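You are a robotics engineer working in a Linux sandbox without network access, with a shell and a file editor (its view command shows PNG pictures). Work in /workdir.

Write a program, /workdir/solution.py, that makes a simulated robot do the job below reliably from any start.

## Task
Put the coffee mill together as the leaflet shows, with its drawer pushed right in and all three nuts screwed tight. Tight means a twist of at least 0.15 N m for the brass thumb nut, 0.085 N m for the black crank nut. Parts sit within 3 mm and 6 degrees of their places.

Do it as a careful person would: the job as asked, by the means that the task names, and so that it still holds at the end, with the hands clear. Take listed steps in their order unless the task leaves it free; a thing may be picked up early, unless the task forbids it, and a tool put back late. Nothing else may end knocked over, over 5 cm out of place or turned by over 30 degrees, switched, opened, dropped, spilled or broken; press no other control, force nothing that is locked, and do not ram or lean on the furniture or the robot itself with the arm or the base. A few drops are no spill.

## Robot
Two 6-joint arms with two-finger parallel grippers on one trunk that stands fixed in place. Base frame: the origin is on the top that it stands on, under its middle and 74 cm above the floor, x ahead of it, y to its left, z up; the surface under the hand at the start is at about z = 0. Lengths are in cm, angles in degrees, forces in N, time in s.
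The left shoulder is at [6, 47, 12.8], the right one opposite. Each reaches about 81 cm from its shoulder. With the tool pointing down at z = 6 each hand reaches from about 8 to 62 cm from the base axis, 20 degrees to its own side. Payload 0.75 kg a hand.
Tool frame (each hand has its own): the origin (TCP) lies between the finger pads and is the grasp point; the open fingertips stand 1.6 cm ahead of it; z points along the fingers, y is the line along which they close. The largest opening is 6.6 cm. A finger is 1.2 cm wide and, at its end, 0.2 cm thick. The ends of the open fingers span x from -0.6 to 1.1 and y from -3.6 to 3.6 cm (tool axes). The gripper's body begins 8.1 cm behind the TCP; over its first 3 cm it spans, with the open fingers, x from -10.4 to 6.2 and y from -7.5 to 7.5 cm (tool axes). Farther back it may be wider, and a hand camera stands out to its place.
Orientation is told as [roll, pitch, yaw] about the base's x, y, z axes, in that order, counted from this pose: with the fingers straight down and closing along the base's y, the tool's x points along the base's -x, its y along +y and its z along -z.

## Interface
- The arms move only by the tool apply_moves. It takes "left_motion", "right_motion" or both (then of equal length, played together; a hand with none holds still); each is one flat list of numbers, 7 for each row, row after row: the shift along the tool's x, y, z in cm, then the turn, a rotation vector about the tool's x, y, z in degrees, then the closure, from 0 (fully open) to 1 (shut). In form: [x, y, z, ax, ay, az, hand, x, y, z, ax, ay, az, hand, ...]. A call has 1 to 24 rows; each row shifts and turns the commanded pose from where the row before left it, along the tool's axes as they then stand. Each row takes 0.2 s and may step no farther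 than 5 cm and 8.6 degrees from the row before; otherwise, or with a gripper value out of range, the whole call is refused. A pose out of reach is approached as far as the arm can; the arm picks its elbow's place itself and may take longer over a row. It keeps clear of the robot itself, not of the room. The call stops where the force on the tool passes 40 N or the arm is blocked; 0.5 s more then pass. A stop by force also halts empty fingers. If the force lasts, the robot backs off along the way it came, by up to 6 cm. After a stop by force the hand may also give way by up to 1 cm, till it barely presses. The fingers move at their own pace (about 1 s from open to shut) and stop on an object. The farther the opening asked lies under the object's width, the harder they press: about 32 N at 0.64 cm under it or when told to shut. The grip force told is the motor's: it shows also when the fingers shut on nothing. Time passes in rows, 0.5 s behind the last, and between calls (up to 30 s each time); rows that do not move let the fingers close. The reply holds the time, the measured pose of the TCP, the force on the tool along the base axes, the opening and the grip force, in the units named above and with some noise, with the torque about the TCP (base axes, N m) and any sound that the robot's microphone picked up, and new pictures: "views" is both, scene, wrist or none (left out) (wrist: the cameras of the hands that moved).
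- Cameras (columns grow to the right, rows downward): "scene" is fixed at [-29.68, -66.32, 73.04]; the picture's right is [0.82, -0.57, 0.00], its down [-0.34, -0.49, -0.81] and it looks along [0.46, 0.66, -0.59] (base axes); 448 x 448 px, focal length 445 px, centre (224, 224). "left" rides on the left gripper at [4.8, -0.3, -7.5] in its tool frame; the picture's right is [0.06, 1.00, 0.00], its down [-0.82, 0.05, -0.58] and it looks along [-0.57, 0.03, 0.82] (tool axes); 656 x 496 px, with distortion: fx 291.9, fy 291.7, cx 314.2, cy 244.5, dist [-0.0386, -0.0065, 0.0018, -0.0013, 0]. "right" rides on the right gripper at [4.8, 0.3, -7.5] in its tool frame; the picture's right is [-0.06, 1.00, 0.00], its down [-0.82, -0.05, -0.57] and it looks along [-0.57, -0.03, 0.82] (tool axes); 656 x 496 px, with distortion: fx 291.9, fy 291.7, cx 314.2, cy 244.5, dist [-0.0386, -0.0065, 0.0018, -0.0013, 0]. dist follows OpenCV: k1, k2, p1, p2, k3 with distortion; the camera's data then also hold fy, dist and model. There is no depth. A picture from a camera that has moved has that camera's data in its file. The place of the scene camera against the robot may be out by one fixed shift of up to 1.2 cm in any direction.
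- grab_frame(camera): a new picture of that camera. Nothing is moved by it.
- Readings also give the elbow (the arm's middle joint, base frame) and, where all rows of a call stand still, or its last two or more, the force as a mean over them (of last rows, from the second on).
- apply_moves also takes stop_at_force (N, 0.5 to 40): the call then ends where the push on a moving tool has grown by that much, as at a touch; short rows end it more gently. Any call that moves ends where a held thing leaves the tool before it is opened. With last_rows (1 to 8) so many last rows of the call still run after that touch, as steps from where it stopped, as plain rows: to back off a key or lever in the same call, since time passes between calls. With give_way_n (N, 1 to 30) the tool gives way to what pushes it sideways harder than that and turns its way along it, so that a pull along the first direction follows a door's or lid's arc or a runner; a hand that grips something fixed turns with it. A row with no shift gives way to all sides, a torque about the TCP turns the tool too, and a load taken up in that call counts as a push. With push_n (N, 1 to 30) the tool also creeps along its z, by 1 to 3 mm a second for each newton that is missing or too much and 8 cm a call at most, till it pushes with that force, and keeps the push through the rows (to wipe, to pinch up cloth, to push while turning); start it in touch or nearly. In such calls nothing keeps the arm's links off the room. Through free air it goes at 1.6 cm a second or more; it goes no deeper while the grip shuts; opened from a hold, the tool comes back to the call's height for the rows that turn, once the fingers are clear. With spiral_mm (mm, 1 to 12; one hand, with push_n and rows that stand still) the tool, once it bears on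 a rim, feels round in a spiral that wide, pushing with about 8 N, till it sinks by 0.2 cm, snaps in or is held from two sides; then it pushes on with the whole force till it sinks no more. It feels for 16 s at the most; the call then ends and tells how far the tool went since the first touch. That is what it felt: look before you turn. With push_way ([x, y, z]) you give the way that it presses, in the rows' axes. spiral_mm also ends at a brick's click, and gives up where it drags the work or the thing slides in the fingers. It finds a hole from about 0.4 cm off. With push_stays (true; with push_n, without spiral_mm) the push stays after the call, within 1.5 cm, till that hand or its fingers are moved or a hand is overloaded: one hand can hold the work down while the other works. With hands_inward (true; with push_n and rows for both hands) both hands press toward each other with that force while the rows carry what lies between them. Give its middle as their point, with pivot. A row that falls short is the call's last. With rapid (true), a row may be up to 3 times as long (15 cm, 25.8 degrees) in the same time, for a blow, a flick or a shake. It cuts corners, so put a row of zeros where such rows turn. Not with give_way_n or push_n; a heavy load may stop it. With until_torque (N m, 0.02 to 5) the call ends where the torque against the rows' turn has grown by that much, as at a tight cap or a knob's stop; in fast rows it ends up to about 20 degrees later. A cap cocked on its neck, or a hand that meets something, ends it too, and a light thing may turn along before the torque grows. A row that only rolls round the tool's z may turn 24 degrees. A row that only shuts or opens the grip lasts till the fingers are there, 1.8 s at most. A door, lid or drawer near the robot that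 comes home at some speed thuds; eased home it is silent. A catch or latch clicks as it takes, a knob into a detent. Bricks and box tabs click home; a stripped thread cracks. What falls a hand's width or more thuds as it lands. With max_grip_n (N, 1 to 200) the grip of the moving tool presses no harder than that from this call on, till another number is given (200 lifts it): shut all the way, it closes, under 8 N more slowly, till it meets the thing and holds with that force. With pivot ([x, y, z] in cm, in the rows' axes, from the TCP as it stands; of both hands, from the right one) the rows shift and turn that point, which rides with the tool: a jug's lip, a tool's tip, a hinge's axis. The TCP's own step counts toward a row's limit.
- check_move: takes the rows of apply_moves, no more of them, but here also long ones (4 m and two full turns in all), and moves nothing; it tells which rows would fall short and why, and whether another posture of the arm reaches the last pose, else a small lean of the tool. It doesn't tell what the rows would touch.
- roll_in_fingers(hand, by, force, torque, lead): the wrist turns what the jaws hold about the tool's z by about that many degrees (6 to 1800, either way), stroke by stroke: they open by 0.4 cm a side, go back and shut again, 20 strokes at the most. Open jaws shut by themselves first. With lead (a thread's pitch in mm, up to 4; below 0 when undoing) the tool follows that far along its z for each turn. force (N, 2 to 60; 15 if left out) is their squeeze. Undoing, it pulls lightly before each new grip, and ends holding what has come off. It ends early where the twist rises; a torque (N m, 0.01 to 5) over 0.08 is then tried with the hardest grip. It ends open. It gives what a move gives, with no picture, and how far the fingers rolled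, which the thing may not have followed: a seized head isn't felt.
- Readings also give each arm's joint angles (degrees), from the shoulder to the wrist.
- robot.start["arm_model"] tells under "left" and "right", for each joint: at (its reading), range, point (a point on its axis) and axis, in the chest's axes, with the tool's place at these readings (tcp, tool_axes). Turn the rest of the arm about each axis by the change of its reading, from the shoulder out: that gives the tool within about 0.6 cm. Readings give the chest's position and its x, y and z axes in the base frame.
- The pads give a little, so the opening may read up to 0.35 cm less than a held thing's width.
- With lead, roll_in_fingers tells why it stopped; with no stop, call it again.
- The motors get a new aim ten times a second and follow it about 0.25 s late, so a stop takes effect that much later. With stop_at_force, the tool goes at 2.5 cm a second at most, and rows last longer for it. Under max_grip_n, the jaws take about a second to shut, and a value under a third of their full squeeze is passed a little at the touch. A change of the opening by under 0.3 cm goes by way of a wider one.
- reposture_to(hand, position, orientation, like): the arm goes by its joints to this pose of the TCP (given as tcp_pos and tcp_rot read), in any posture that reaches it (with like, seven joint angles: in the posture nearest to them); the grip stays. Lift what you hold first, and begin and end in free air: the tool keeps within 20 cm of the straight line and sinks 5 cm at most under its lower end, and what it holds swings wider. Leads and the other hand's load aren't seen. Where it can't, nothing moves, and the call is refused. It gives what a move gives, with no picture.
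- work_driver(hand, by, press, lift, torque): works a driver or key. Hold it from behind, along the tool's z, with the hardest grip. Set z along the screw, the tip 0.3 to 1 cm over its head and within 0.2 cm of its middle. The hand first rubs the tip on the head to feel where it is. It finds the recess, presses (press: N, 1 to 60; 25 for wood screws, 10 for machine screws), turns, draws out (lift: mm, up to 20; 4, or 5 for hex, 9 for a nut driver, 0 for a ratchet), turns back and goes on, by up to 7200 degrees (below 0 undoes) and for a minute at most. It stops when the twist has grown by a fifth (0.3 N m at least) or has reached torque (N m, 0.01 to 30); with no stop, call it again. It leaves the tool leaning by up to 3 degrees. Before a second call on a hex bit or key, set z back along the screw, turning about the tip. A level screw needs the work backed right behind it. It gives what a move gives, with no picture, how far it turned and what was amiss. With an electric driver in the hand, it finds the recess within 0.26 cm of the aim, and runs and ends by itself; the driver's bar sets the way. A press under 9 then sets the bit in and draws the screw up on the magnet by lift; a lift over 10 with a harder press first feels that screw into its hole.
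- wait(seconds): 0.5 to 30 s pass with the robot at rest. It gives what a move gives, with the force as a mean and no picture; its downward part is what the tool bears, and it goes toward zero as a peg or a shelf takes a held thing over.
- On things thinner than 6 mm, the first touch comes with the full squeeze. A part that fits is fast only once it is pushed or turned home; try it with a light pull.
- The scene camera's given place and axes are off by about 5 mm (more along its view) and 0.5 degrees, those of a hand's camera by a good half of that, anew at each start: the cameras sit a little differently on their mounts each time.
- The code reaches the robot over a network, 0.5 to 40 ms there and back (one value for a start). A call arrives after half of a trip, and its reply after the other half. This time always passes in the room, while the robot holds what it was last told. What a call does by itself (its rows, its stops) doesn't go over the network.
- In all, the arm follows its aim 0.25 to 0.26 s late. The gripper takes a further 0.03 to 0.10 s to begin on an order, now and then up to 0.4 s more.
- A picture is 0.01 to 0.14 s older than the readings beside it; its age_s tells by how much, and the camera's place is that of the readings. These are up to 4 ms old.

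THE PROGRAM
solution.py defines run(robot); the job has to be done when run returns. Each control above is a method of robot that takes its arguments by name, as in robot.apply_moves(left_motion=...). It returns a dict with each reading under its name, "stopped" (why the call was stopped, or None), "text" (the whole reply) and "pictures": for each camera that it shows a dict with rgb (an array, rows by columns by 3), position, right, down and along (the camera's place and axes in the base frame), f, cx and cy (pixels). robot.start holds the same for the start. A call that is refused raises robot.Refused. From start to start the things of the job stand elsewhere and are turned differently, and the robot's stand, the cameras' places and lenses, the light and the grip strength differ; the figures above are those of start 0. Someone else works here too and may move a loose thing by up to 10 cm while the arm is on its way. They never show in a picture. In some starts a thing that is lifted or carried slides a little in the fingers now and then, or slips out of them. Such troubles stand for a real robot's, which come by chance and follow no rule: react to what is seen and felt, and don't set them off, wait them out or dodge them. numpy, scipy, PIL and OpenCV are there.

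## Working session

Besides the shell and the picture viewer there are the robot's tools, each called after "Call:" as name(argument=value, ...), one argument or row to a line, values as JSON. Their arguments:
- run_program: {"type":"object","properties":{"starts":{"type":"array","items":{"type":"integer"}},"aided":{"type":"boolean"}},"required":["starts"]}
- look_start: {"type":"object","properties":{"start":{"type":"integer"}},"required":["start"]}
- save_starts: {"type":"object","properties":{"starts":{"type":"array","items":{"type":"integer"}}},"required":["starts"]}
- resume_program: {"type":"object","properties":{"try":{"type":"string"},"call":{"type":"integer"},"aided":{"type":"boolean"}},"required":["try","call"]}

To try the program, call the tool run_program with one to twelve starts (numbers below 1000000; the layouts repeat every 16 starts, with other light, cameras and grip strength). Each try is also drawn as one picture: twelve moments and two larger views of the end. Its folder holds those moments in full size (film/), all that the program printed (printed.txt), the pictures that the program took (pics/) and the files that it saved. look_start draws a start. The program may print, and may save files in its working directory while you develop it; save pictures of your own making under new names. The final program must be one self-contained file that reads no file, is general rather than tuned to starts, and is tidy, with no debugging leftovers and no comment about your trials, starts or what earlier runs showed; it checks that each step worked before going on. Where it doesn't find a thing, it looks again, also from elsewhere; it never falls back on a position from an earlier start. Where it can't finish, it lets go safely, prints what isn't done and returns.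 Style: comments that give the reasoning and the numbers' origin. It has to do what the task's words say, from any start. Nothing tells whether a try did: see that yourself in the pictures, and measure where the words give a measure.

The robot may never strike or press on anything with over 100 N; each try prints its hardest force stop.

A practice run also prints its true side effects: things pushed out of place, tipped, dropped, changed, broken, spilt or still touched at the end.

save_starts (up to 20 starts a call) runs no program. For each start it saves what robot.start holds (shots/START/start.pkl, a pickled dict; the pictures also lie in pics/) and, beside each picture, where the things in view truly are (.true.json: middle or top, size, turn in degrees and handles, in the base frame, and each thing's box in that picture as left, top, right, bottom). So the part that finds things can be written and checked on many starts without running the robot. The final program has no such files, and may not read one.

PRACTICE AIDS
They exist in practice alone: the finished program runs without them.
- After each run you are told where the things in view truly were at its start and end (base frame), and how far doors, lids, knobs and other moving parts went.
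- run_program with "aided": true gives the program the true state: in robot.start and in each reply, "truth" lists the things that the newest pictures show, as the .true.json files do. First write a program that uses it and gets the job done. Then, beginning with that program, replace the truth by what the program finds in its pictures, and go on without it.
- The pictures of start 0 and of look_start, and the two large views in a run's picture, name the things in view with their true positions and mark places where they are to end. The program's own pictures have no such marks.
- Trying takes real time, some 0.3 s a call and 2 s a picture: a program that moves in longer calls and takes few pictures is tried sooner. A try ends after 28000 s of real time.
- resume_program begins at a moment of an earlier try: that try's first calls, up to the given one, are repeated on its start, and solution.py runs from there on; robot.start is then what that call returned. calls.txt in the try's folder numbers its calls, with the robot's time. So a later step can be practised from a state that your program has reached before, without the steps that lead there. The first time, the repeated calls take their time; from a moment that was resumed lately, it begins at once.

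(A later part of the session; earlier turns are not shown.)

```bash
cd /workdir && ls && ls src dev runs && wc -l src/*.py dev/e7.py dev/fake.py && cat src/a_geo.py
```

```text
dev
pics
runs
shots
solution.py
src
start0
tmp
dev:
dbg.py
e1.py
e2.py
e3.py
e4.py
e5.py
e6.py
e7.py
fake.py
geo.py
hand.py
kin.py
lib0.py
mont.py
sheet.py
t1.py
t10.py
t11.py
t12.py
t13.py
t14.py
t15.py
t2.py
t3.py
t4.py
t5.py
t6.py
t7.py
t8.py
t9.py

runs:
002_start1
003_start0
004_start0
004_start2
005_start2
006_start0
006_start2
007_start3
008_start3
009_start0
009_start10
009_start13
009_start2
009_start3
009_start5
009_start7
009_start8

src:
a_geo.py
b_vis.py
c_arm.py
d_parts.py
e_find.py
f_cell.py
  199 src/a_geo.py
  147 src/b_vis.py
  293 src/c_arm.py
   63 src/d_parts.py
  219 src/e_find.py
  110 src/f_cell.py
   33 dev/e7.py
   25 dev/fake.py
 1089 total
"""Put the coffee mill together with two soft arms and their hand cameras.

The arms' readings are some degrees and millimetres off, and the parts fit to within a millimetre.
So every part is placed by sight: the outlines of the mill and of the held part are fitted in one and
the same picture, which gives the one's place against the other whatever the arm's errors are.

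Units are cm, degrees and N.  A pose is a 4 x 4 matrix.
"""
import itertools

import cv2
import numpy as np
from scipy.spatial.transform import Rotation


# ------------------------------------------------------------------------------------------ geometry

inv = np.linalg.inv
norm = np.linalg.norm


def unit(v):
    v = np.asarray(v, float)
    return v / (norm(v, axis=-1, keepdims=True) + 1e-12)


def rot(vector):
    return cv2.Rodrigues(np.radians(np.asarray(vector, float)))[0]


def rotvec(pose):
    return Rotation.from_matrix(pose[:3, :3]).as_rotvec(degrees=True)


def frame(point=(0, 0, 0), turn=(0, 0, 0)):
    """A pose from a point and a rotation matrix or rotation vector."""
    pose = np.eye(4)
    pose[:3, 3] = point
    pose[:3, :3] = turn if np.ndim(turn) == 2 else rot(turn)
    return pose


def twist(six):
    return frame(six[:3], six[3:6])


def flat(x, y, yaw=0.0, z=0.0):
    return frame((x, y, z), (0, 0, yaw))


def raised(pose, height):
    return frame((0, 0, height)) @ pose


def apply(pose, points):
    return np.asarray(points) @ pose[:3, :3].T + pose[:3, 3]


def gap(goal, pose):
    """Shift and turn that lead from pose to goal, along the axes that both are given in."""
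    return np.r_[goal[:3, 3] - pose[:3, 3], rotvec(goal @ inv(pose))]


def between(start, end, share):
    step = gap(end, start) * share
    return frame(start[:3, 3] + step[:3], rot(step[3:]) @ start[:3, :3])


def yaw_of(pose):
    return np.degrees(np.arctan2(pose[1, 0] - pose[0, 1], pose[0, 0] + pose[1, 1]))


def tilt_of(pose):
    return np.degrees(np.arccos(np.clip(pose[2, 2], -1, 1)))


def wrap(angle, period=360):
    return (angle + period / 2) % period - period / 2


FINGERS_DOWN = np.diag([-1.0, 1, -1])


def hand_pose(point, yaw, lean=0.0):
    """The tool at a point, fingers down.  A lean below 0 points them away from the camera's side."""
    return frame(point, rot((0, 0, yaw)) @ rot((0, lean, 0)) @ FINGERS_DOWN)


# -------------------------------------------------------------------------------------------- shapes
# A solid is a loft: a stack of loops with equally many points, running up its outside.

def loop(radius, z, centre=(0, 0), n=36):
    angle = np.arange(n) * 2 * np.pi / n
    return np.column_stack([centre[0] + radius * np.cos(angle), centre[1] + radius * np.sin(angle),
                            np.full(n, float(z))])


def hexagon(across, z, n=36):
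    """With a corner on the x axis."""
    return loop(across / 2 / np.cos(np.radians(np.arange(n) * 360 / n % 60 - 30)), z, n=n)


def square(half, corner, z, n=36):
    angle = np.radians(np.arange(4)[:, None] * 90 + np.linspace(0, 90, n // 4)).ravel()
    signs = np.repeat([[1, 1], [-1, 1], [-1, -1], [1, -1]], n // 4, axis=0)
    rim = signs * (half - corner) + corner * np.column_stack([np.cos(angle), np.sin(angle)])
    return np.column_stack([rim, np.full(n, float(z))])


def rect(x0, x1, y0, y1, z):
    return np.array([[x1, y1, z], [x0, y1, z], [x0, y0, z], [x1, y0, z]], float)


def capped(*loops):
    return np.array([loops[0] * 0 + loops[0].mean(0), *loops, loops[-1] * 0 + loops[-1].mean(0)])


def ring(*loops):
    return np.array([*loops, loops[0]])


def turned(profile, centre=(0, 0), n=36):
    return [loop(radius, z, centre, n) for radius, z in profile]


def box(x0, x1, y0, y1, z0, z1):
    return capped(rect(x0, x1, y0, y1, z0), rect(x0, x1, y0, y1, z1))


def along_x(loft):
    """Lays a loft's z along -x, so that its x points up."""
    return loft @ rot((0, -90, 0)).T


class Shape:
    """Solids as triangles, as samples along their edges (for outlines) and as a cloud (for clearance)."""

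    def __init__(self, *lofts, pitch=0.1):
        self.lofts = lofts
        self.corners = corners = np.concatenate([loft.reshape(-1, 3) for loft in lofts])
        triangles, edges, first = [], [], 0
        for loft in lofts:
            rows, n = loft.shape[:2]
            here = first + np.arange(rows * n).reshape(rows, n)
            first += rows * n
            beside = np.roll(here, -1, 1)
            a, b, c, d = here[:-1], beside[:-1], beside[1:], here[1:]
            faces = unit(np.cross(corners[c] - corners[a], corners[d] - corners[b]))
            triangles += [np.stack(t, -1).reshape(-1, 3) for t in ((a, b, c), (a, c, d))]
            for ends, other in ((b, np.roll(faces, 1, 0)), (d, np.roll(faces, 1, 1))):
                edges.append((a.ravel(), ends.ravel(), other.reshape(-1, 3), faces.reshape(-1, 3)))
        triangles = np.concatenate(triangles)
        a, b, c = np.moveaxis(corners[triangles], 1, 0)
        area = norm(np.cross(b - a, c - a), axis=1) / 2
        self.triangles = triangles[area > 1e-7]

        # A Kronecker sequence spreads the cloud evenly over the surface: about one point per 0.3 cm^2.
        k = np.arange(max(200, int(area.sum() / 0.3))) + 0.5
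        face = np.searchsorted(np.cumsum(area), k / len(k) * area.sum())
        u, v = np.sqrt(k * 0.7549 % 1)[:, None], (k * 0.5698 % 1)[:, None]
        self.cloud = a[face] * (1 - u) + b[face] * u * (1 - v) + c[face] * u * v
        self.bounds = np.array([corners.min(0), corners.max(0)])

        start, end, side1, side2 = (np.concatenate(column) for column in zip(*edges))
        length, bend = norm(corners[start] - corners[end], axis=1), (side1 * side2).sum(1)
        count = np.where((length > 1e-5) & (bend < 0.9999), np.maximum(1, np.round(length / pitch)), 0).astype(int)
        edge = np.repeat(np.arange(len(count)), count)
        share = (np.arange(len(edge)) - np.repeat(np.cumsum(count) - count, count) + 0.5) / count[edge]
        self.ends, self.share = (start[edge], end[edge]), share[:, None]
        self.points = corners[start[edge]] * (1 - self.share) + corners[end[edge]] * self.share
        self.tangents = unit(corners[end[edge]] - corners[start[edge]])
        self.sides = side1[edge], side2[edge]
        self.outward = unit(side1[edge] + side2[edge])
        self.sharp = bend[edge] < np.cos(np.radians(28))  # gentler bends are the facets of a round

    def outline(self, pose, others=()):
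        """The edge samples that a camera sees (pose: in its axes), and which of them end a face's view."""
        to_eye = inv(pose)[:3, 3] - self.points
        faces1, faces2 = ((side * to_eye).sum(1) > 0 for side in self.sides)
        index = np.flatnonzero((faces1 != faces2) | (self.sharp & faces1 & faces2))
        lifted = apply(pose, self.points[index] + 0.015 * self.outward[index])
        seen = lifted[:, 2] > 1
        for shape, where in (*others, (self, pose)):
            seen[seen] = ~shape.hides(where, lifted[seen])
        return index[seen], (faces1 != faces2)[index[seen]]

    def hides(self, pose, points):
        """Which of these points lie behind the shape; both are given in a camera's axes."""
        a, b, c = np.moveaxis(apply(pose, self.corners)[self.triangles], 1, 0)
        normal = np.cross(b - a, c - a)
        depth = (normal * a).sum(1)
        front = depth < 0
        points = points.astype(np.float32)
        covered = points @ normal[front].T.astype(np.float32) < depth[front]
        for p, q in ((a, b), (b, c), (c, a)):
            covered &= points @ np.cross(p[front], q[front]).T.astype(np.float32) <= 0
        return covered.any(1)
```

```bash
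cd /workdir && cat src/b_vis.py src/c_arm.py
```

```text
# ------------------------------------------------------------------------------------------ pictures

class View:
    """A hand camera's picture.  pose is the camera's best known place; fingers is what they hide."""

    def __init__(self, picture):
        self.rgb = picture["rgb"]
        self.height, self.width = self.rgb.shape[:2]
        self.focal = np.array([picture["f"], picture.get("fy", picture["f"])])
        self.centre = np.array([picture["cx"], picture["cy"]])
        self.lens = np.array(picture.get("dist", np.zeros(5)), float)
        left, _, right = np.linalg.svd(np.column_stack([picture[axis] for axis in ("right", "down", "along")]))
        self.told = self.pose = frame(picture["position"], left @ right)
        self.smooth = cv2.GaussianBlur(self.rgb.astype(np.float32), (0, 0), 0.7)
        self.fingers = ()

    def pixels(self, points):
        """Where points, given in the camera's axes, show."""
        depth = np.maximum(points[..., 2], 0.3)
        x, y = points[..., 0] / depth, points[..., 1] / depth
        r2 = np.minimum(x * x + y * y, 2.6)  # past the picture's corner the lens formula folds back
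        k1, k2, p1, p2 = self.lens[:4]
        gain = 1 + k1 * r2 + k2 * r2 * r2
        bent = [x * gain + 2 * p1 * x * y + p2 * (r2 + 2 * x * x), y * gain + 2 * p2 * x * y + p1 * (r2 + 2 * y * y)]
        return np.stack(bent, -1) * self.focal + self.centre

    def within(self, pixels, margin=3):
        return ((pixels > margin) & (pixels < [self.width - 1 - margin, self.height - 1 - margin])).all(-1)

    def sample(self, pixels, image=None):
        pixels = pixels.astype(np.float32)
        return cv2.remap(self.smooth if image is None else image, pixels[..., 0], pixels[..., 1], cv2.INTER_LINEAR,
                         borderMode=cv2.BORDER_REPLICATE)

    def cover(self, shape, pose):
        """The pixels that a shape covers (pose: in the camera's axes)."""
        mask = np.zeros((self.height, self.width), np.uint8)
        points = apply(pose, shape.corners)
        ahead = (points[shape.triangles, 2] > 0.3).all(1)
        for triangle in np.round(self.pixels(points)[shape.triangles[ahead]]).astype(np.int32):
            cv2.fillConvexPoly(mask, triangle, 1)
        return mask


# How well a step from one colour (inside) to another (outside) suits an edge.  Logarithms make that
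# independent of the light; the 12 keeps the grain of dark pixels from counting.

def any_step(inside, outside):
    return norm(np.log((inside + 12) / (outside + 12)), axis=-1)


def dark_inside(inside, outside):
    return np.log((outside + 12) / (inside + 12)).mean(-1)


def wood_inside(inside, outside):
    step = np.log((inside + 12) / (outside + 12))
    return 2 * np.maximum(step[..., 0] - step[..., 1], 0) + 0.3 * norm(step, axis=-1)


class Outline:
    """A shape's edges against those of a picture.  pose(x) is its place in the camera's axes."""

    def __init__(self, view, shape, pose, others=(), step=any_step, keep=None):
        self.view, self.shape, self.pose, self.step, self.keep = view, shape, pose, step, keep
        self.others = (*view.fingers, *others)

    def search(self, x, reach):
        """Notes the four strongest edges of the picture within reach pixels across each sample."""
        shape, view, pose = self.shape, self.view, self.pose(x)
        index, rim = shape.outline(pose, self.others)
        at, ahead, out = (view.pixels(apply(pose, shape.points[index] + 0.01 * way))
                          for way in (0, shape.tangents[index], shape.outward[index]))
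        along = unit(ahead - at)
        across = along[:, ::-1] * [1, -1]
        across *= np.where(((out - at) * across).sum(1) < 0, -1, 1)[:, None]
        wanted = np.flatnonzero(view.within(at) & (self.keep(shape.points[index]) if self.keep else True))
        cells = np.round(at[wanted] / 2.5) @ [1, 4096]  # closer samples would only repeat the same pixels
        wanted = wanted[np.unique(cells, return_index=True)[1]]
        self.index, self.at, self.across, along, rim = (a[wanted] for a in (index, at, across, along, rim))
        self.offsets = self.strengths = np.zeros((0, 4))
        if not len(wanted):
            return
        steps = np.arange(-reach - 3, reach + 3.1)
        lines = self.at[:, None] + steps[:, None] * self.across[:, None]
        colour = sum(view.sample(lines + side * along[:, None]) for side in (-1.5, 0, 1.5)) / 3
        slope = norm(colour[:, 2:] - colour[:, :-2], axis=-1)
        before, peak, after = slope[:, :-2], slope[:, 1:-1], slope[:, 2:]
        inside, outside = colour[:, :-4], colour[:, 4:]
        strength = np.where(rim[:, None], self.step(inside, outside), any_step(inside, outside))
        is_edge = (peak > before) & (peak >= after) & (peak > 4) & view.within(lines[:, 2:-2], 2)
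        strength = np.maximum(strength - 0.06, 0) * is_edge  # wood grain and noise stay under 6 %
        offset = steps[2:-2] + is_edge * 0.5 * (before - after) / np.minimum(before - 2 * peak + after, -1e-6)
        best = np.argsort(-strength, axis=1)[:, :4]
        self.offsets = np.take_along_axis(offset, best, 1)
        self.strengths = np.take_along_axis(strength / (strength + 0.25), best, 1)

    def shift(self, x):
        """How far, in pixels across the edge, each sample has gone since the search."""
        return ((self.view.pixels(apply(self.pose(x), self.shape.points[self.index])) - self.at) * self.across).sum(1)

    def hits(self, x, within=1.2):
        return ((np.abs(self.offsets - self.shift(x)[:, None]) < within) & (self.strengths > 0.1)).any(1)


class Fit:
    """Lays outlines on their pictures' edges, starting from x, with a prior of 0 and spread sigma.

    Each round pulls the samples toward the edges within its blur (pixels).  score is the share of
    the samples that end on an edge, count their number, and cov the covariance of x.
    """

    def __init__(self, outlines, x, sigma, blurs):
        x, prior = np.array(x, float), 1 / np.square(np.array(sigma, float))
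        for blur in blurs:
            for outline in outlines:
                outline.search(x, int(2.5 * blur + 2))
            slopes = np.column_stack([np.concatenate([o.shift(x + nudge) for o in outlines]) / 1e-3
                                      for nudge in 1e-3 * np.eye(len(x))])
            offsets = np.concatenate([o.offsets for o in outlines])
            strengths = np.concatenate([o.strengths for o in outlines])
            step = np.zeros(len(x))
            for width in blur * np.linspace(1, 0.65, 8):
                pull = strengths * np.exp(-0.5 * ((offsets - (slopes @ step)[:, None]) / width) ** 2)
                total = pull.sum(1)
                aim = (pull * offsets).sum(1) / (total + 1e-9)
                weight = total / (total + 0.25) / (4 * width ** 2)  # neighbours err alike: four count as one
                normal = (slopes * weight[:, None]).T @ slopes + np.diag(prior)
                step = np.linalg.solve(normal, slopes.T @ (weight * aim) - prior * x)
            x += step
        hits = np.concatenate([o.hits(x) for o in outlines])
        self.outlines, self.x, self.cov = outlines, x, inv(normal)
        self.count, self.score = len(hits), hits.sum() / (len(hits) + 5)


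def best_fit(make_outlines, starts, sigma, blurs, enough=1.0):
    """The best of the fits from several starting points."""
    best = None
    for start in starts:
        fit = Fit(make_outlines(), start, sigma, blurs)
        if best is None or fit.score > best.score:
            best = fit
        if best.score >= enough:
            break
    return best


# ------------------------------------------------------------------------------------------ the arms

OPEN = 6.6  # the largest opening


class FingerEdges:
    """The edges of the open fingers that the hand's own camera sees, as measured in its pictures."""

    def __init__(self, width):
        lines = np.array([[(0.8, 0, 1.576), (-0.02, 0, 1.576), (0, -1, 0)],  # from, to, outward
                          [(0.882, 0.21, 1.5), (1.767, 2.224, -3), (1, 0, 0)],
                          [(-0.196, 0.018, 1.394), (-2.341, 0.618, -4.5), (-1, -1, 0)],
                          [(0.93, 0.76, -4.31), (0.779, 0.637, -3.416), (-1, 0, 0)]])
        lines[:, :2, 1] += width / 2
        start, end, self.outward = np.repeat(np.concatenate([lines, lines * [1, -1, 1]]), 24, axis=0).swapaxes(0, 1)
        self.points = start + (end - start) * np.tile((np.arange(24) + 0.5) / 24, 8)[:, None]
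        self.tangents = unit(end - start)

    def outline(self, pose, others=()):
        return np.arange(len(self.points)), np.ones(len(self.points), bool)


def finger_solids(width):
    """Both fingers, slightly too thick, for what they hide from the camera."""
    blade = capped(rect(-3.16, 2.46, 0.74, 3.36, -6.5), rect(-0.19, 0.96, -0.06, 0.24, 1.64))
    bulge = np.array([(1.85, -3.7), (2.3, -4), (2.75, -4.6), (2.85, -5.3), (2.6, -6), (3.2, -7.2), (0, -7.2), (0, -3.7)])
    root = capped(*(np.insert(bulge, 1, y, axis=1) for y in (0.55, 2.6)))
    one = [loft + [0, width / 2, 0] for loft in (blade, root)]
    return Shape(*one, *((loft * [1, -1, 1])[:, ::-1] for loft in one), pitch=9)


def hand_boxes(width):
    """Boxes (low corner, high corner) round the hand in tool axes, measured in the other hand's pictures."""
    y = width / 2
    finger = np.array([[(-0.45, y, 0.8), (1.05, y + 0.55, 1.6)], [(-0.75, y, 0), (1.2, y + 0.9, 0.8)],
                       [(-1.6, y + 0.15, -2.3), (1.65, y + 1.8, 0)], [(-2.9, y + 0.4, -8.1), (2.9, y + 2.7, -2.3)]])
    body = np.array([[(-2.4, -7.5, -10.5), (2.4, 7.5, -8.1)],  # the rail
                     [(-3.5, -3, -11), (6.2, 3, -8.1)],  # the links that drive the fingers
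                     [(-10.6, -2.4, -14.5), (-3, 2.4, -9.6)],  # the housing that stands out
                     [(-3.3, -3.3, -23.5), (3.3, 3.3, -10.5)]])  # the wrist
    return np.concatenate([finger, np.sort(finger * [1, -1, 1], axis=1), body])


def box_distance(boxes, points):
    """The least distance from the boxes to the points; below 0 where a point is inside."""
    if not len(points):
        return 99.0
    beyond = np.abs(points[:, None] - boxes.mean(1)) - (boxes[:, 1] - boxes[:, 0]) / 2
    return float((norm(np.maximum(beyond, 0), axis=-1) + np.minimum(beyond.max(-1), 0)).min())


def box_corners(boxes):
    return np.concatenate([boxes[:, ends, [0, 1, 2]] for ends in itertools.product((0, 1), repeat=3)])


class Trouble(Exception):
    """A step did not work; it may be worth another try."""


class Arm:
    """One arm.  Its methods take and give true poses: its readings, corrected by `errors`."""

    JOINTS = [0, 1, 3, 4, 5, 6]  # of the seven readings, the third is no joint

    def __init__(self, robot, name):
        self.robot, self.name, start = robot, name, robot.start
        model, chest = start["arm_model"][name], np.array(start["chest position"])
        self.zero, self.limits, self.hinges, axes = (np.array(model[key], float)[self.JOINTS]
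                                                     for key in ("at", "range", "point", "axis"))
        self.hinges, self.axes = self.hinges + chest, unit(axes)
        left, _, right = np.linalg.svd(np.transpose(model["tool_axes"]))
        self.zero_tool = frame(model["tcp"] + chest, left @ right)
        self.side = np.sign(self.hinges[0, 1])
        self.errors = np.zeros(9)  # what to add to the six joint readings, and a shift of the whole arm
        self.lead = np.zeros(6)  # how far each joint's aim lies ahead of the joint
        self.closure = 0.0
        self.held = self.grasp = None  # the part in the hand, and its pose in tool axes
        self.read(start)

        # The camera sits some millimetres off its told place.  The open fingers show by how much.
        view = View(start["pictures"][name])
        self.told_mount = inv(self.reading) @ view.told

        def mount(x):
            return frame(x[:3]) @ self.told_mount @ frame(turn=x[3:])

        edges = FingerEdges(self.width)
        fit = best_fit(lambda: [Outline(view, edges, lambda x: inv(mount(x)), step=dark_inside)],
                       0.4 * np.vstack([np.zeros(6), np.eye(6)[:2], -np.eye(6)[:2]]), [0.3] * 3 + [0.2] * 3,
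                       (14, 8, 5, 3, 2, 1, 0.7), enough=0.85)
        self.mount, self.mount_score = mount(fit.x), fit.score

    # Kinematics

    def chain(self, joints):
        """The tool's pose as it would be read at these joint angles, its Jacobian, and the joints' places."""
        pose, places, axes = np.eye(4), [], []
        for hinge, axis, angle in zip(self.hinges, self.axes, joints - self.zero):
            places.append(apply(pose, hinge))
            axes.append(pose[:3, :3] @ axis)
            turn = rot(axis * angle)
            pose = pose @ frame(hinge - turn @ hinge, turn)
        pose, places, axes = pose @ self.zero_tool, np.array(places), np.array(axes)
        return pose, np.vstack([np.radians(np.cross(axes, pose[:3, 3] - places)).T, axes.T]), places

    def unchain(self, pose, joints):
        """Joint angles for a pose as it would be read, by Newton's method; None if it is out of reach."""
        joints = np.array(joints, float)
        for _ in range(14):
            here, slopes, _ = self.chain(joints)
            left = gap(pose, here)
            if np.abs(left).max() < 2e-3:
                return joints
            step = np.linalg.solve(slopes.T @ slopes + 1e-6 * np.eye(6), slopes.T @ left)
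            joints += step * min(1, 45 / np.abs(step).max())
        return None

    def tool_at(self, joints, errors=None):
        errors = self.errors if errors is None else errors
        return frame(errors[6:]) @ self.chain(joints + errors[:6])[0]

    def joints_for(self, pose, near=None):
        """Joint readings for a true pose; None where the arm can't or shouldn't go."""
        if near is None:  # elbow up, facing the pose, and rolled about right
            toward = pose[:2, 3] - self.hinges[0, :2]
            near = np.array([np.degrees(np.arctan2(toward[1], toward[0])) * self.axes[0, 2], 10, 80, 0, 90, 0])
            here, slopes, _ = self.chain(near)
            near[5] = gap(pose, here)[3:] @ slopes[3:, 5]
        joints = self.unchain(frame(-self.errors[6:]) @ pose, near + self.errors[:6])
        if joints is None:
            return None
        joints -= self.errors[:6]
        joints[5] = near[5] + wrap(joints[5] - near[5]) if abs(near[5]) < 150 else wrap(joints[5])
        # Furniture stands close behind the shoulders: leaning back by over 32 degrees meets it.
        # A wrist pitched under 12 degrees, or an elbow nearly straight, is near a singularity.
        low, high = np.maximum(self.limits[:, 0] + 4, [-180, -27, 12, -100, 12, -180]), self.limits[:, 1] - 4
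        return joints if (joints > low).all() and (joints < high).all() else None

    @property
    def tool(self):
        return self.tool_at(self.joints)

    def read(self, reply):
        turn = Rotation.from_euler("xyz", reply[self.name + "_tcp_rot"], degrees=True).as_matrix()
        self.reading = frame(reply[self.name + "_tcp_pos"], turn @ FINGERS_DOWN)
        # The tool's pose is read more finely than the joints are.
        self.joints = self.unchain(self.reading, np.array(reply[self.name + "_joint angles"])[self.JOINTS])
        self.width, self.squeeze = reply[self.name + "_width"], reply[self.name + "_finger_force"]
        self.force = np.array(reply[self.name + "_wrist_force"])
        self.torque = np.array(reply[self.name + "_ft_torque"])

    def look(self):
        view = View(self.robot.grab_frame(camera=self.name)["pictures"][self.name])
        view.arm, view.joints = self, self.unchain(view.told @ inv(self.told_mount), self.joints)
        view.pose = self.tool_at(view.joints) @ self.mount
        view.fingers = [(finger_solids(self.width), inv(self.mount))]
        return view

    # Motion

    def slack(self):
        """How far a joint's aim must lead before friction lets it move; the shoulder's grows with reach."""
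        reach = norm(self.reading[:2, 3] - self.hinges[0, :2])
        return np.array([0.12, 0.2 + 0.012 * reach, 0.45, 0.12, 0.27, 0.13])

    def play(self, rows, **options):
        """Plays rows (shift and turn) with the present closure.  Returns why they stopped, or None."""
        for first in range(0, len(rows), 24):
            motion = [float(value) for row in rows[first:first + 24] for value in (*row, self.closure)]
            self.reply = self.robot.apply_moves(**{self.name + "_motion": motion}, **options)
            self.read(self.reply)
            if self.reply["stopped"]:
                self.lead = np.zeros(6)  # a stop sets the aim to where the arm is
                return self.reply["stopped"]
        return None

    def follow(self, path, pace=1.0, touching=False, **options):
        """Goes through a list of joint angles, with each joint's aim leading by what friction takes."""
        before, slack = self.joints, self.slack()
        aims, last = [before + self.lead], before
        for joints in path:
            # Rows of 3 cm and 7 degrees at a pace of 1.  Joints that are there already get no lead.
            size = gap(self.chain(joints)[0], self.chain(last)[0])
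            count = int(np.ceil(max(norm(size[:3]) / 3, norm(size[3:]) / 7, np.abs(joints - last).max() / 7) / pace))
            way = np.clip((joints - last) / 0.06, -1, 1)
            aims += list(np.linspace(last, joints, max(count, 1) + 1)[1:] + slack * way)
            last = joints
        poses = [self.chain(aim)[0] for aim in aims]
        stopped = self.play([gap(inv(a) @ b, np.eye(4)) for a, b in zip(poses, poses[1:])], **options)
        if not stopped:
            self.lead, moved = aims[-1] - self.joints, self.joints - before
            if not touching:
                # A joint that has moved trails by just the slack.  Each call's aim scatters by 0.1 degrees,
                # so after a short move that is only half believed.
                belief = np.clip(np.abs(moved) / 0.15 - 0.5, 0, 1) * np.clip(0.4 + np.abs(moved).max() / 10, 0, 1)
                self.lead += belief * (self.slack() * np.where(way == 0, np.sign(moved), np.sign(way)) - self.lead)
                self.lead = np.clip(self.lead, -slack - 0.25, slack + 0.25)
        return stopped

    def line(self, start, end, joints):
        """Joint angles along a straight line, from joints (at start) on; None if it leaves the reach."""
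        size, path = gap(end, start), [joints]
        for share in np.linspace(0, 1, 2 + int(max(norm(size[:3]) / 2.9, norm(size[3:]) / 6.9)))[1:]:
            path.append(self.joints_for(between(start, end, share), path[-1]))
            if path[-1] is None:
                return None
        return path[1:]

    def slide(self, goal, **options):
        """Goes straight to a pose.  Returns why it stopped, or None."""
        path = self.line(self.tool, goal, self.joints)
        if path is None:
            raise Trouble(f"the {self.name} arm can't go straight to {goal[:3, 3].round(1)}")
        return self.follow(path, **options)

    def settle(self, goal, within=0.05, tries=6, point=(0, 0, 0)):
        """Corrects until a point of the tool is this close to its place at goal (height counts half)."""
        for _ in range(tries):
            left = gap(goal @ frame(point), self.tool @ frame(point))
            if norm(left[:3] * [1, 1, 0.5]) < within and norm(left[3:]) < 0.25 + 3 * within:
                return True
            stopped = self.slide(goal)
            if stopped:
                raise Trouble(stopped)
        return False

    def grip(self, width, force=200):
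        """Opens or shuts the fingers toward a width."""
        self.closure = float(np.clip(1 - width / OPEN, 0, 1))
        return self.play([np.zeros(6)], max_grip_n=force)

    # Keeping clear

    def clearance(self, pose, cloud, width=None, loaded=False):
        """The hand's least distance to a cloud and, but for the fingertips, to the table."""
        boxes = hand_boxes(self.width if width is None else width)
        table = apply(pose, box_corners(boxes[[2, 3, 6, 7, 8, 9, 10, 11]]))[:, 2].min()
        if loaded and self.held:
            near = apply(inv(pose @ self.grasp), cloud)
            load = box_distance(self.held.shape.bounds[None], near[(np.abs(near) < 16).all(1)])
            table = min(table, load, apply(pose @ self.grasp, self.held.shape.corners)[:, 2].min())
        local = apply(inv(pose), cloud)
        near = (np.abs(local - [-2, 0, -11]) < [12, 11, 16]).all(1)
        return min(table, box_distance(boxes, local[near]), 3.0)

    def path_is_clear(self, path, cloud, margin):
        for start, end in zip(path, path[1:]):
            for joints in np.linspace(start, end, 2 + int(np.abs(end - start).max() / 3)):
                pose, _, places = self.chain(joints + self.errors[:6])
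                forearm = np.linspace(places[2], places[4], 6)  # 4 cm is its half width at the elbow
                if (self.clearance(frame(self.errors[6:]) @ pose, cloud, loaded=True) < margin
                        or pose[2, 3] < 1.6 + margin
                        or norm(cloud[cloud[:, 2] > 12][::4, None] - forearm, axis=-1).min() < 4 + margin):
                    return False
        return True

    def rest_pose(self, height=22):
        """Well to the arm's own side, clear of the other arm's work."""
        return hand_pose((22, 30 * self.side, height), -45 * self.side)

    def route(self, goal, cloud, joints=None):
        """A clear path to goal: straight up, across in the joints' own arcs, straight down."""
        here, joints = self.tool, self.joints_for(goal) if joints is None else joints
        if joints is None:
            return None
        rises, vias = (0, 3, 6, 10, 15, 20), [[]] + [[self.joints_for(self.rest_pose(z))] for z in (18, 27)]
        ups = {h: self.line(here, raised(here, h), self.joints) if h else [] for h in rises}
        downs = {h: self.line(goal, raised(goal, h), joints) if h else [] for h in rises}
        for margin in (2.0, 1.0, 0.4):
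            for up, down, via in sorted(itertools.product(rises, rises, range(3)), key=lambda c: c[0] + c[1] + 20 * c[2]):
                if ups[up] is None or downs[down] is None:
                    continue
                first, last = [self.joints] + ups[up], downs[down][::-1] + [joints]
                if (all(self.path_is_clear([end, end], cloud, margin) for end in (first[-1], last[0]))
                        and self.path_is_clear([first[-1], *vias[via], last[0]], cloud, margin)):
                    return first[1:] + vias[via] + last
        return None

    def travel(self, goal, cloud, joints=None):
        path = self.route(goal, cloud, joints)
        if path is None:
            raise Trouble(f"the {self.name} arm has no clear way to {goal[:3, 3].round(1)}")
        stopped = self.follow(path)
        if stopped:
            raise Trouble(stopped)

    def viewpoint(self, target, distance, yaw, lean=0.0, above=22):
        """The tool pose that shows a target at a distance, so many degrees above the picture's middle."""
        pose = hand_pose((0, 0, 0), yaw, lean)
        spot = distance * np.array([0, -np.sin(np.radians(above)), np.cos(np.radians(above))])
        return frame(np.asarray(target) - apply(pose @ self.mount, spot)) @ pose
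```

```bash
cd /workdir && cat src/d_parts.py src/e_find.py
```

```text
# ----------------------------------------------------------------------------------------- the parts
# Sizes were measured in close pictures.  Each part's origin is the middle of its underside.

TOP = 10.0  # the case's top face; its front faces its own -x
STUDS = ((-5.6, 5.6), (5.6, -5.6))
FRONT, FLOOR = -6.4, 0.8  # the case's front face and the floor of the drawer's opening

CASE = Shape(
    capped(square(7.5, 0.4, 0), square(7.5, 0.4, 0.6), square(7.3, 0.2, FLOOR), square(6.4, 0, FLOOR),
           square(6.4, 0, 8.6), square(7.1, 0.4, 8.6), square(7.1, 0.4, TOP),
           *turned([(2.5, TOP), (2.5, 8.6), (1.7, 8.6), (1.7, 7.4), (0.45, 7.4), (0.45, 6.4)])),
    box(FRONT - 0.002, -6, -2.9, 2.9, FLOOR, 5.3),  # only the rim of the opening
    *(capped(*turned([(0.3, TOP), (0.3, 11.7)], stud, 12)) for stud in STUDS), pitch=0.2)

DRAWER = Shape(  # origin: behind the front plate
    capped(rect(0, 10.44, -2.78, 2.78, 0), rect(0, 10.44, -2.78, 2.78, 4.32),
           rect(0.38, 10.06, -2.4, 2.4, 4.32), rect(0.38, 10.06, -2.4, 2.4, 0.4)),
    box(-0.5, 0, -3.3, 3.3, 0, 4.7),
    along_x(capped(*turned([(0.35, 0.5), (0.35, 1.5), (0.75, 1.5), (0.75, 2.55)], (2.2, 0), 24))), pitch=0.15)

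SPINDLE = Shape(
    capped(*turned([(0.4, 0), (0.4, 1.1), (1.55, 1.1), (1.55, 1.5), (0.9, 3.5), (0.5, 3.5), (0.5, 9)]),
           hexagon(0.87, 9), hexagon(0.87, 10.7), *turned([(0.3, 10.7), (0.3, 11.85)])))
BLOCK = Shape(capped(square(3.2, 0.5, 0), square(3.2, 0.5, 1.8)), pitch=0.15)

BURR = Shape(ring(*turned([(1.9, 0), (2.26, 0), (2.4, 0.14), (2.4, 2.06), (2.26, 2.2), (1.9, 2.2)])))

EAR = [box(3, 7.5, -1.1, 1.1, 0, 0.408), ring(*turned([(0.39, 0), (1.1, 0), (1.1, 0.41), (0.39, 0.41)], (7.92, 0), 24)),
       box(-0.6, 0.6, 1.05, 3.9, 3.5, 3.998)]
HOPPER = Shape(  # the ears lie along x, the bridge along y
    ring(*turned([(2.49, 0), (3.38, 0), (3.38, 0.4), (2.8, 0.4), (3.65, 2.2), (4.2, 4), (3.9, 4), (3.4, 2.2), (2.49, 0.4)])),
    ring(*turned([(0.86, 2.8), (1.3, 2.8), (1.3, 4), (0.86, 4)])),
    *EAR, *(loft * [-1, -1, 1] for loft in EAR), pitch=0.12)

THUMB_NUT = Shape(capped(*turned([(0.78, 0), (0.78, 1.3), (1.05, 1.4), (1.05, 2.5), (0.92, 2.65)])))
BUSH = Shape(ring(*turned([(0.55, 0), (0.8, 0), (0.8, 1.1), (1.1, 1.1), (1.1, 2), (0.55, 2)])))
COVER = Shape(ring(*turned([(1.15, 0), (4.3, 0), (4.3, 0.25), (1.64, 0.25), (1.64, 1.2), (1.15, 1.2)], n=48)))
COLLAR = Shape(ring(hexagon(1.0, 0), loop(1.8, 0), loop(1.8, 0.9), hexagon(1.0, 0.9)))
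CRANK = Shape(  # the knob lies toward +x
    ring(hexagon(1.05, 0), loop(1.13, 0), loop(1.13, 0.7), hexagon(1.05, 0.7)),
    box(0.9, 6.6, -0.43, 0.43, 0, 0.4), box(-3.6, -0.9, -0.43, 0.43, 0, 0.4),
    capped(*turned([(1.3, 0), (1.3, 1), (1.1, 1.2)], (-3.6, 0))),
    capped(*turned([(0.6, 0), (0.6, 0.6), (1, 2.2), (0.75, 2.9), (0.3, 3.1)], (6.6, 0), 24)))
CRANK_NUT = Shape(capped(*turned([(1.1, 0), (1.1, 1.3), (0.8, 1.8), (0.3, 2)])))

# The leaflet stands on an easel, facing its own -x; the robot's mast stands at the base's origin.
LEAFLET = Shape(capped(rect(0, 19.3, -21, 21, 0), rect(13, 14, -21, 21, 26.5)), pitch=0.5)
MAST = Shape(capped(*turned([(4.4, 0), (4.4, 4.2), (3.5, 4.2), (3.3, 10)]), loop(1.7, 10, (-0.5, 0)),
                    loop(1.7, 50, (-20.5, 0))), pitch=9)
ARM_FOOT = Shape(capped(*turned([(10.6, 0), (10.6, 1.2), (6, 1.2), (6, 8), (5, 8), (5, 16)], n=18)), pitch=9)


class Thing:
    """Something on the table.  It is sought by its colour, in a map of the table at the height `level`.

    period is the least turn after which it looks the same; 0 for round things.
    """

    def __init__(self, name, shape, colour=None, level=0.0, period=0, pose=None):
        self.name, self.shape, self.colour, self.level, self.period = name, shape, colour, level, period
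        self.pose = pose  # on the table; None while unknown, held or mounted


# ------------------------------------------------------------------------------------ finding things

CELL = 0.25  # the maps of the table have this grid
MAP_X, MAP_Y = np.meshgrid(np.arange(-12, 52, CELL), np.arange(-58, 48, CELL))


def seen_on_map(view, image, level, hidden):
    """A picture's values, laid on the map at a height; NaN where it does not show the place."""
    points = apply(inv(view.pose), np.stack([MAP_X, MAP_Y, np.full_like(MAP_X, level)], -1))
    pixels = view.pixels(points)
    shown = view.within(pixels) & (points[..., 2] > 0.6 * norm(points, axis=-1))
    shown &= view.sample(pixels, hidden.astype(np.float32)) < 0.01
    return np.where(shown, view.sample(pixels, image.astype(np.float32)), np.nan)


def footprint(shape, yaw):
    """The shape from above as a filter for maps: it weighs its own area against a rim of 0.75 cm."""
    corners = apply(flat(0, 0, yaw), shape.corners)[:, :2] / CELL
    half = int(np.abs(corners).max()) + 5
    area = np.zeros((2 * half + 1,) * 2, np.uint8)
    for triangle in np.round((corners + half)[shape.triangles] * 8).astype(np.int32):
        cv2.fillConvexPoly(area, triangle, 1, shift=3)
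    rim = cv2.dilate(area, cv2.getStructuringElement(cv2.MORPH_ELLIPSE, (7, 7))) - area
    return (area / area.sum() - rim / rim.sum()).astype(np.float32)


def likely_places(evidence, shape, yaws, count):
    """The best (score, pose) matches of a shape's footprint with a map of values from 0 to 1."""
    evidence = np.nan_to_num(evidence, nan=0.35).astype(np.float32)
    scores = np.array([cv2.filter2D(evidence, -1, footprint(shape, yaw)) for yaw in yaws])
    best, places = scores.max(0), []
    for _ in range(count):
        at = np.unravel_index(best.argmax(), best.shape)
        places.append((best[at], flat(MAP_X[at], MAP_Y[at], yaws[scores[:, at[0], at[1]].argmax()])))
        best[np.hypot(MAP_X - MAP_X[at], MAP_Y - MAP_Y[at]) < 1.8] = -1
    return places


def ramp(value, low, high):
    return np.clip((value - low) / (high - low), 0, 1)


def finger_mask(view):
    return cv2.dilate(view.cover(*view.fingers[0]), np.ones((5, 5), np.uint8))


def about_top(x):
    """A small move of the case, about the middle of its top."""
    return frame((0, 0, TOP)) @ twist(x) @ frame((0, 0, -TOP))


def sight_case(view, guess, sigma, blurs, others=(), starts=(np.zeros(6),)):
    """Fits the case in all six freedoms.  The fit's pose is where this picture's camera has it."""
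    base = inv(view.pose) @ guess
    fit = best_fit(lambda: [Outline(view, CASE, lambda x: base @ about_top(x), others, wood_inside)],
                   starts, sigma, blurs, enough=0.85)
    fit.view, fit.seen, fit.pose = view, base @ about_top(fit.x), guess @ about_top(fit.x)
    return fit


def discover_case(view):
    """Finds the case, but for quarter turns, in a picture from above, by its red wood; None if it isn't there."""
    redness = ramp(np.log((view.smooth[..., 0] + 8) / (view.smooth[..., 1] + 8)), 0.1, 0.3)
    top = Shape(box(-7.1, 7.1, -7.1, 7.1, 0, 1), pitch=9)
    places = likely_places(seen_on_map(view, redness, TOP, finger_mask(view)), top, range(-45, 45, 5), 2)
    fit = max((sight_case(view, place, [1, 1, 1, 4, 4, 4], (10, 6, 4, 2, 1, 0.8)) for _, place in places),
              key=lambda fit: fit.score)
    return fit if fit.score > 0.6 and fit.count > 120 else None


def face_case(sightings):
    """Turns the sightings so that the studs stand where they show, with the front toward the robot."""
    def quarters(fit):
        first = 90 * np.round((yaw_of(sightings[0].pose) - yaw_of(fit.pose)) / 90)
        return [flat(0, 0, first + extra) for extra in (0, -90 * np.sign(yaw_of(sightings[0].pose)))]

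    def stud_hits(fit, quarter):
        studs = Outline(fit.view, CASE, lambda x: fit.seen @ quarter, keep=lambda points: points[:, 2] > TOP + 0.1)
        studs.search(None, 3)
        return (studs.strengths * (np.abs(studs.offsets) < 1.2)).max(1).sum()

    choice = np.argmax(np.sum([[stud_hits(fit, quarter) for quarter in quarters(fit)] for fit in sightings], axis=0))
    return [sight_case(fit.view, fit.pose @ quarters(fit)[choice], [1, 1, 1, 4, 4, 4], (2, 1, 0.8)) for fit in sightings]


def calibrate(sightings):
    """Sets the arms' errors so that all sightings agree on one case standing on the table; returns that.

    The wrist's readings are up to several degrees off, those of the big joints under one.
    """
    arms = list(dict.fromkeys(fit.view.arm for fit in sightings))
    sigma = np.r_[np.tile([1, 0.7, 0.7, 3, 3, 3, 0.1, 0.1, 0.15], len(arms)), 99, 99, 999]
    floor = np.diag(np.square([0.06, 0.06, 0.04, 0.15, 0.15, 0.15]))  # what joint offsets can't explain
    whiten = [np.linalg.cholesky(inv(fit.cov + floor)).T for fit in sightings]
    top = frame((0, 0, TOP))

    def misfit(x):
        rows = []
        for fit, weights in zip(sightings, whiten):
            arm = fit.view.arm
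            seen = arm.tool_at(fit.view.joints, x[9 * arms.index(arm):][:9]) @ arm.mount @ fit.seen
            rows.append(weights @ gap(inv(flat(*x[-3:]) @ top) @ seen @ top, np.eye(4)))
        return np.r_[np.ravel(rows), x / sigma]

    first = sightings[0].pose
    x = np.r_[np.zeros(9 * len(arms)), first[:2, 3], yaw_of(first)]
    for _ in range(4):
        now = misfit(x)
        slopes = np.column_stack([(misfit(x + nudge) - now) / 1e-3 for nudge in 1e-3 * np.eye(len(x))])
        x -= np.linalg.lstsq(slopes, now, rcond=None)[0]
    for k, arm in enumerate(arms):
        arm.errors = x[9 * k:9 * k + 9]
    return flat(*x[-3:]), np.sqrt(np.square(misfit(x)[:6 * len(sightings)]).reshape(-1, 6).mean(1))


def colour_maps(view, hidden):
    """How well each pixel suits each kind of thing, from 0 to 1, judged against the table's colour.

    The limits lie between what the table (shadows included) and the parts show in many lights.
    """
    logs = np.log(view.smooth + 8)
    layers = logs[..., 0] - logs[..., 1], logs[..., 2] - logs[..., 1], logs[..., 1]
    work = (MAP_X > -3) & (MAP_X < 30) & (np.abs(MAP_Y) < 36)
    on_table = np.array([seen_on_map(view, layer, 0, hidden)[work] for layer in layers])
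    on_table = on_table[:, ~np.isnan(on_table[0])]
    table = np.median(on_table, axis=1) if on_table.size else np.median(layers, axis=(1, 2))
    red, blue, light = (layer - usual for layer, usual in zip(layers, table))
    return {"any": np.maximum(ramp(np.hypot(red, blue), 0.06, 0.16), ramp(-light, 0.8, 1.2)),
            "green": ramp(-red, 0.08, 0.2),
            "brass": ramp(-blue, 0.15, 0.4),
            "beech": ramp(red, 0.08, 0.18) * ramp(-blue, -0.12, -0.02) * ramp(blue, -0.55, -0.4),
            "black": ramp(-light, 0.25, 0.7) * ramp(blue, -0.08, 0.02) * ramp(red, -0.14, -0.06),
            "steel": ramp(blue, 0.04, 0.14),
            "white": ramp(blue, 0.04, 0.14) * ramp(light, -0.8, -0.3)}


def in_camera(view, known):
    """(shape, pose) pairs in a camera's axes, less those that can't be in its picture."""
    placed = [(shape, inv(view.pose) @ pose) for shape, pose in known]
    return [(shape, pose) for shape, pose in placed if view.within(view.pixels(apply(pose, shape.cloud[::7]))).any()]


def locate(shape, guess, views, known, blurs=(8, 5, 3, 2, 1, 0.8), shake=0.15):
    """Fits a shape that rests on the table.  Each camera may be turned a little (shake, degrees)."""
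    def placed(x):
        return frame(x[:3]) @ guess @ flat(0, 0, x[3])

    def outline(k, view):
        return Outline(view, shape, lambda x: frame(turn=(*x[4 + 2 * k:6 + 2 * k], 0)) @ inv(view.pose) @ placed(x),
                       in_camera(view, known))

    fit = Fit([outline(k, view) for k, view in enumerate(views)], np.zeros(4 + 2 * len(views)),
              [1, 1, 0.1, 10] + [shake] * 2 * len(views), blurs)
    fit.pose = placed(fit.x)
    return fit


class Search:
    """Seeks things on the table in a set of pictures.  known: (shape, pose) of what is accounted for."""

    def __init__(self, views, known):
        self.views, self.known = views, []
        self.hidden = [finger_mask(view) for view in views]
        for shape, pose in known:
            self.account_for(shape, pose)
        self.colours = [colour_maps(view, hidden) for view, hidden in zip(views, self.hidden)]

    def account_for(self, shape, pose):
        self.known.append((shape, pose))
        for view, hidden in zip(self.views, self.hidden):
            hidden |= cv2.dilate(view.cover(shape, inv(view.pose) @ pose), np.ones((3, 3), np.uint8))

    def evidence(self, thing):
        """A place counts if no picture shows bare table there, and if it shows the right colour."""
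        def stack(kind):
            return np.ma.masked_invalid([seen_on_map(view, colours[kind], thing.level, hidden)
                                         for view, colours, hidden in zip(self.views, self.colours, self.hidden)])
        return ((stack("any").min(0) + stack(thing.colour).mean(0)) / 2).filled(np.nan)

    def shown(self, shape, pose):
        """(view, share of the shape in sight, its colours) for the three pictures that show it best."""
        found = []
        for view, colours, hidden in zip(self.views, self.colours, self.hidden):
            points = apply(inv(view.pose) @ pose, shape.cloud)
            pixels = view.pixels(points)
            column, row = np.round(pixels[view.within(pixels) & (points[:, 2] > 1)]).astype(int).T
            free = hidden[row, column] == 0
            share = free.sum() / len(points)
            if share > 0.4:
                found.append((share ** 2 / norm(points.mean(0)), view,
                              {kind: image[row[free], column[free]].mean() for kind, image in colours.items()}))
        return [entry[1:] for entry in sorted(found, key=lambda entry: -entry[0])[:3]]

    def judge(self, thing, guess):
        """Fits the thing near a guess.  The fit's worth, 0 to 1, joins its edges and its colour."""
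        shown = self.shown(thing.shape, guess)
        if not shown:
            return None
        near = [(shape, pose) for shape, pose in self.known if norm((pose - guess)[:3, 3]) < 25]
        fit = locate(thing.shape, guess, [view for view, _ in shown], near, shake=0.3)
        colour = np.mean([colours[thing.colour] for _, colours in self.shown(thing.shape, fit.pose) or shown])
        fit.worth = fit.score * np.sqrt(colour)
        return fit

    def find(self, thing):
        """The best fit at the likeliest places, or None."""
        yaws = np.arange(0, thing.period, 7.5) if thing.period else [0]
        ways = [np.eye(4)]
        if thing.period == 360:  # a footprint hardly tells one end from the other
            ways.append(flat(*thing.shape.bounds.sum(0)[:2], 180))
        best = None
        for match, place in likely_places(self.evidence(thing), thing.shape, yaws, 5):
            if match < 0.12 or (best and best.worth > 0.6):
                break
            fits = filter(None, [best] + [self.judge(thing, place @ way) for way in ways])
            best = max(fits, key=lambda fit: fit.worth, default=None)
        return best if best and best.worth > 0.4 and best.count > 40 else None
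```

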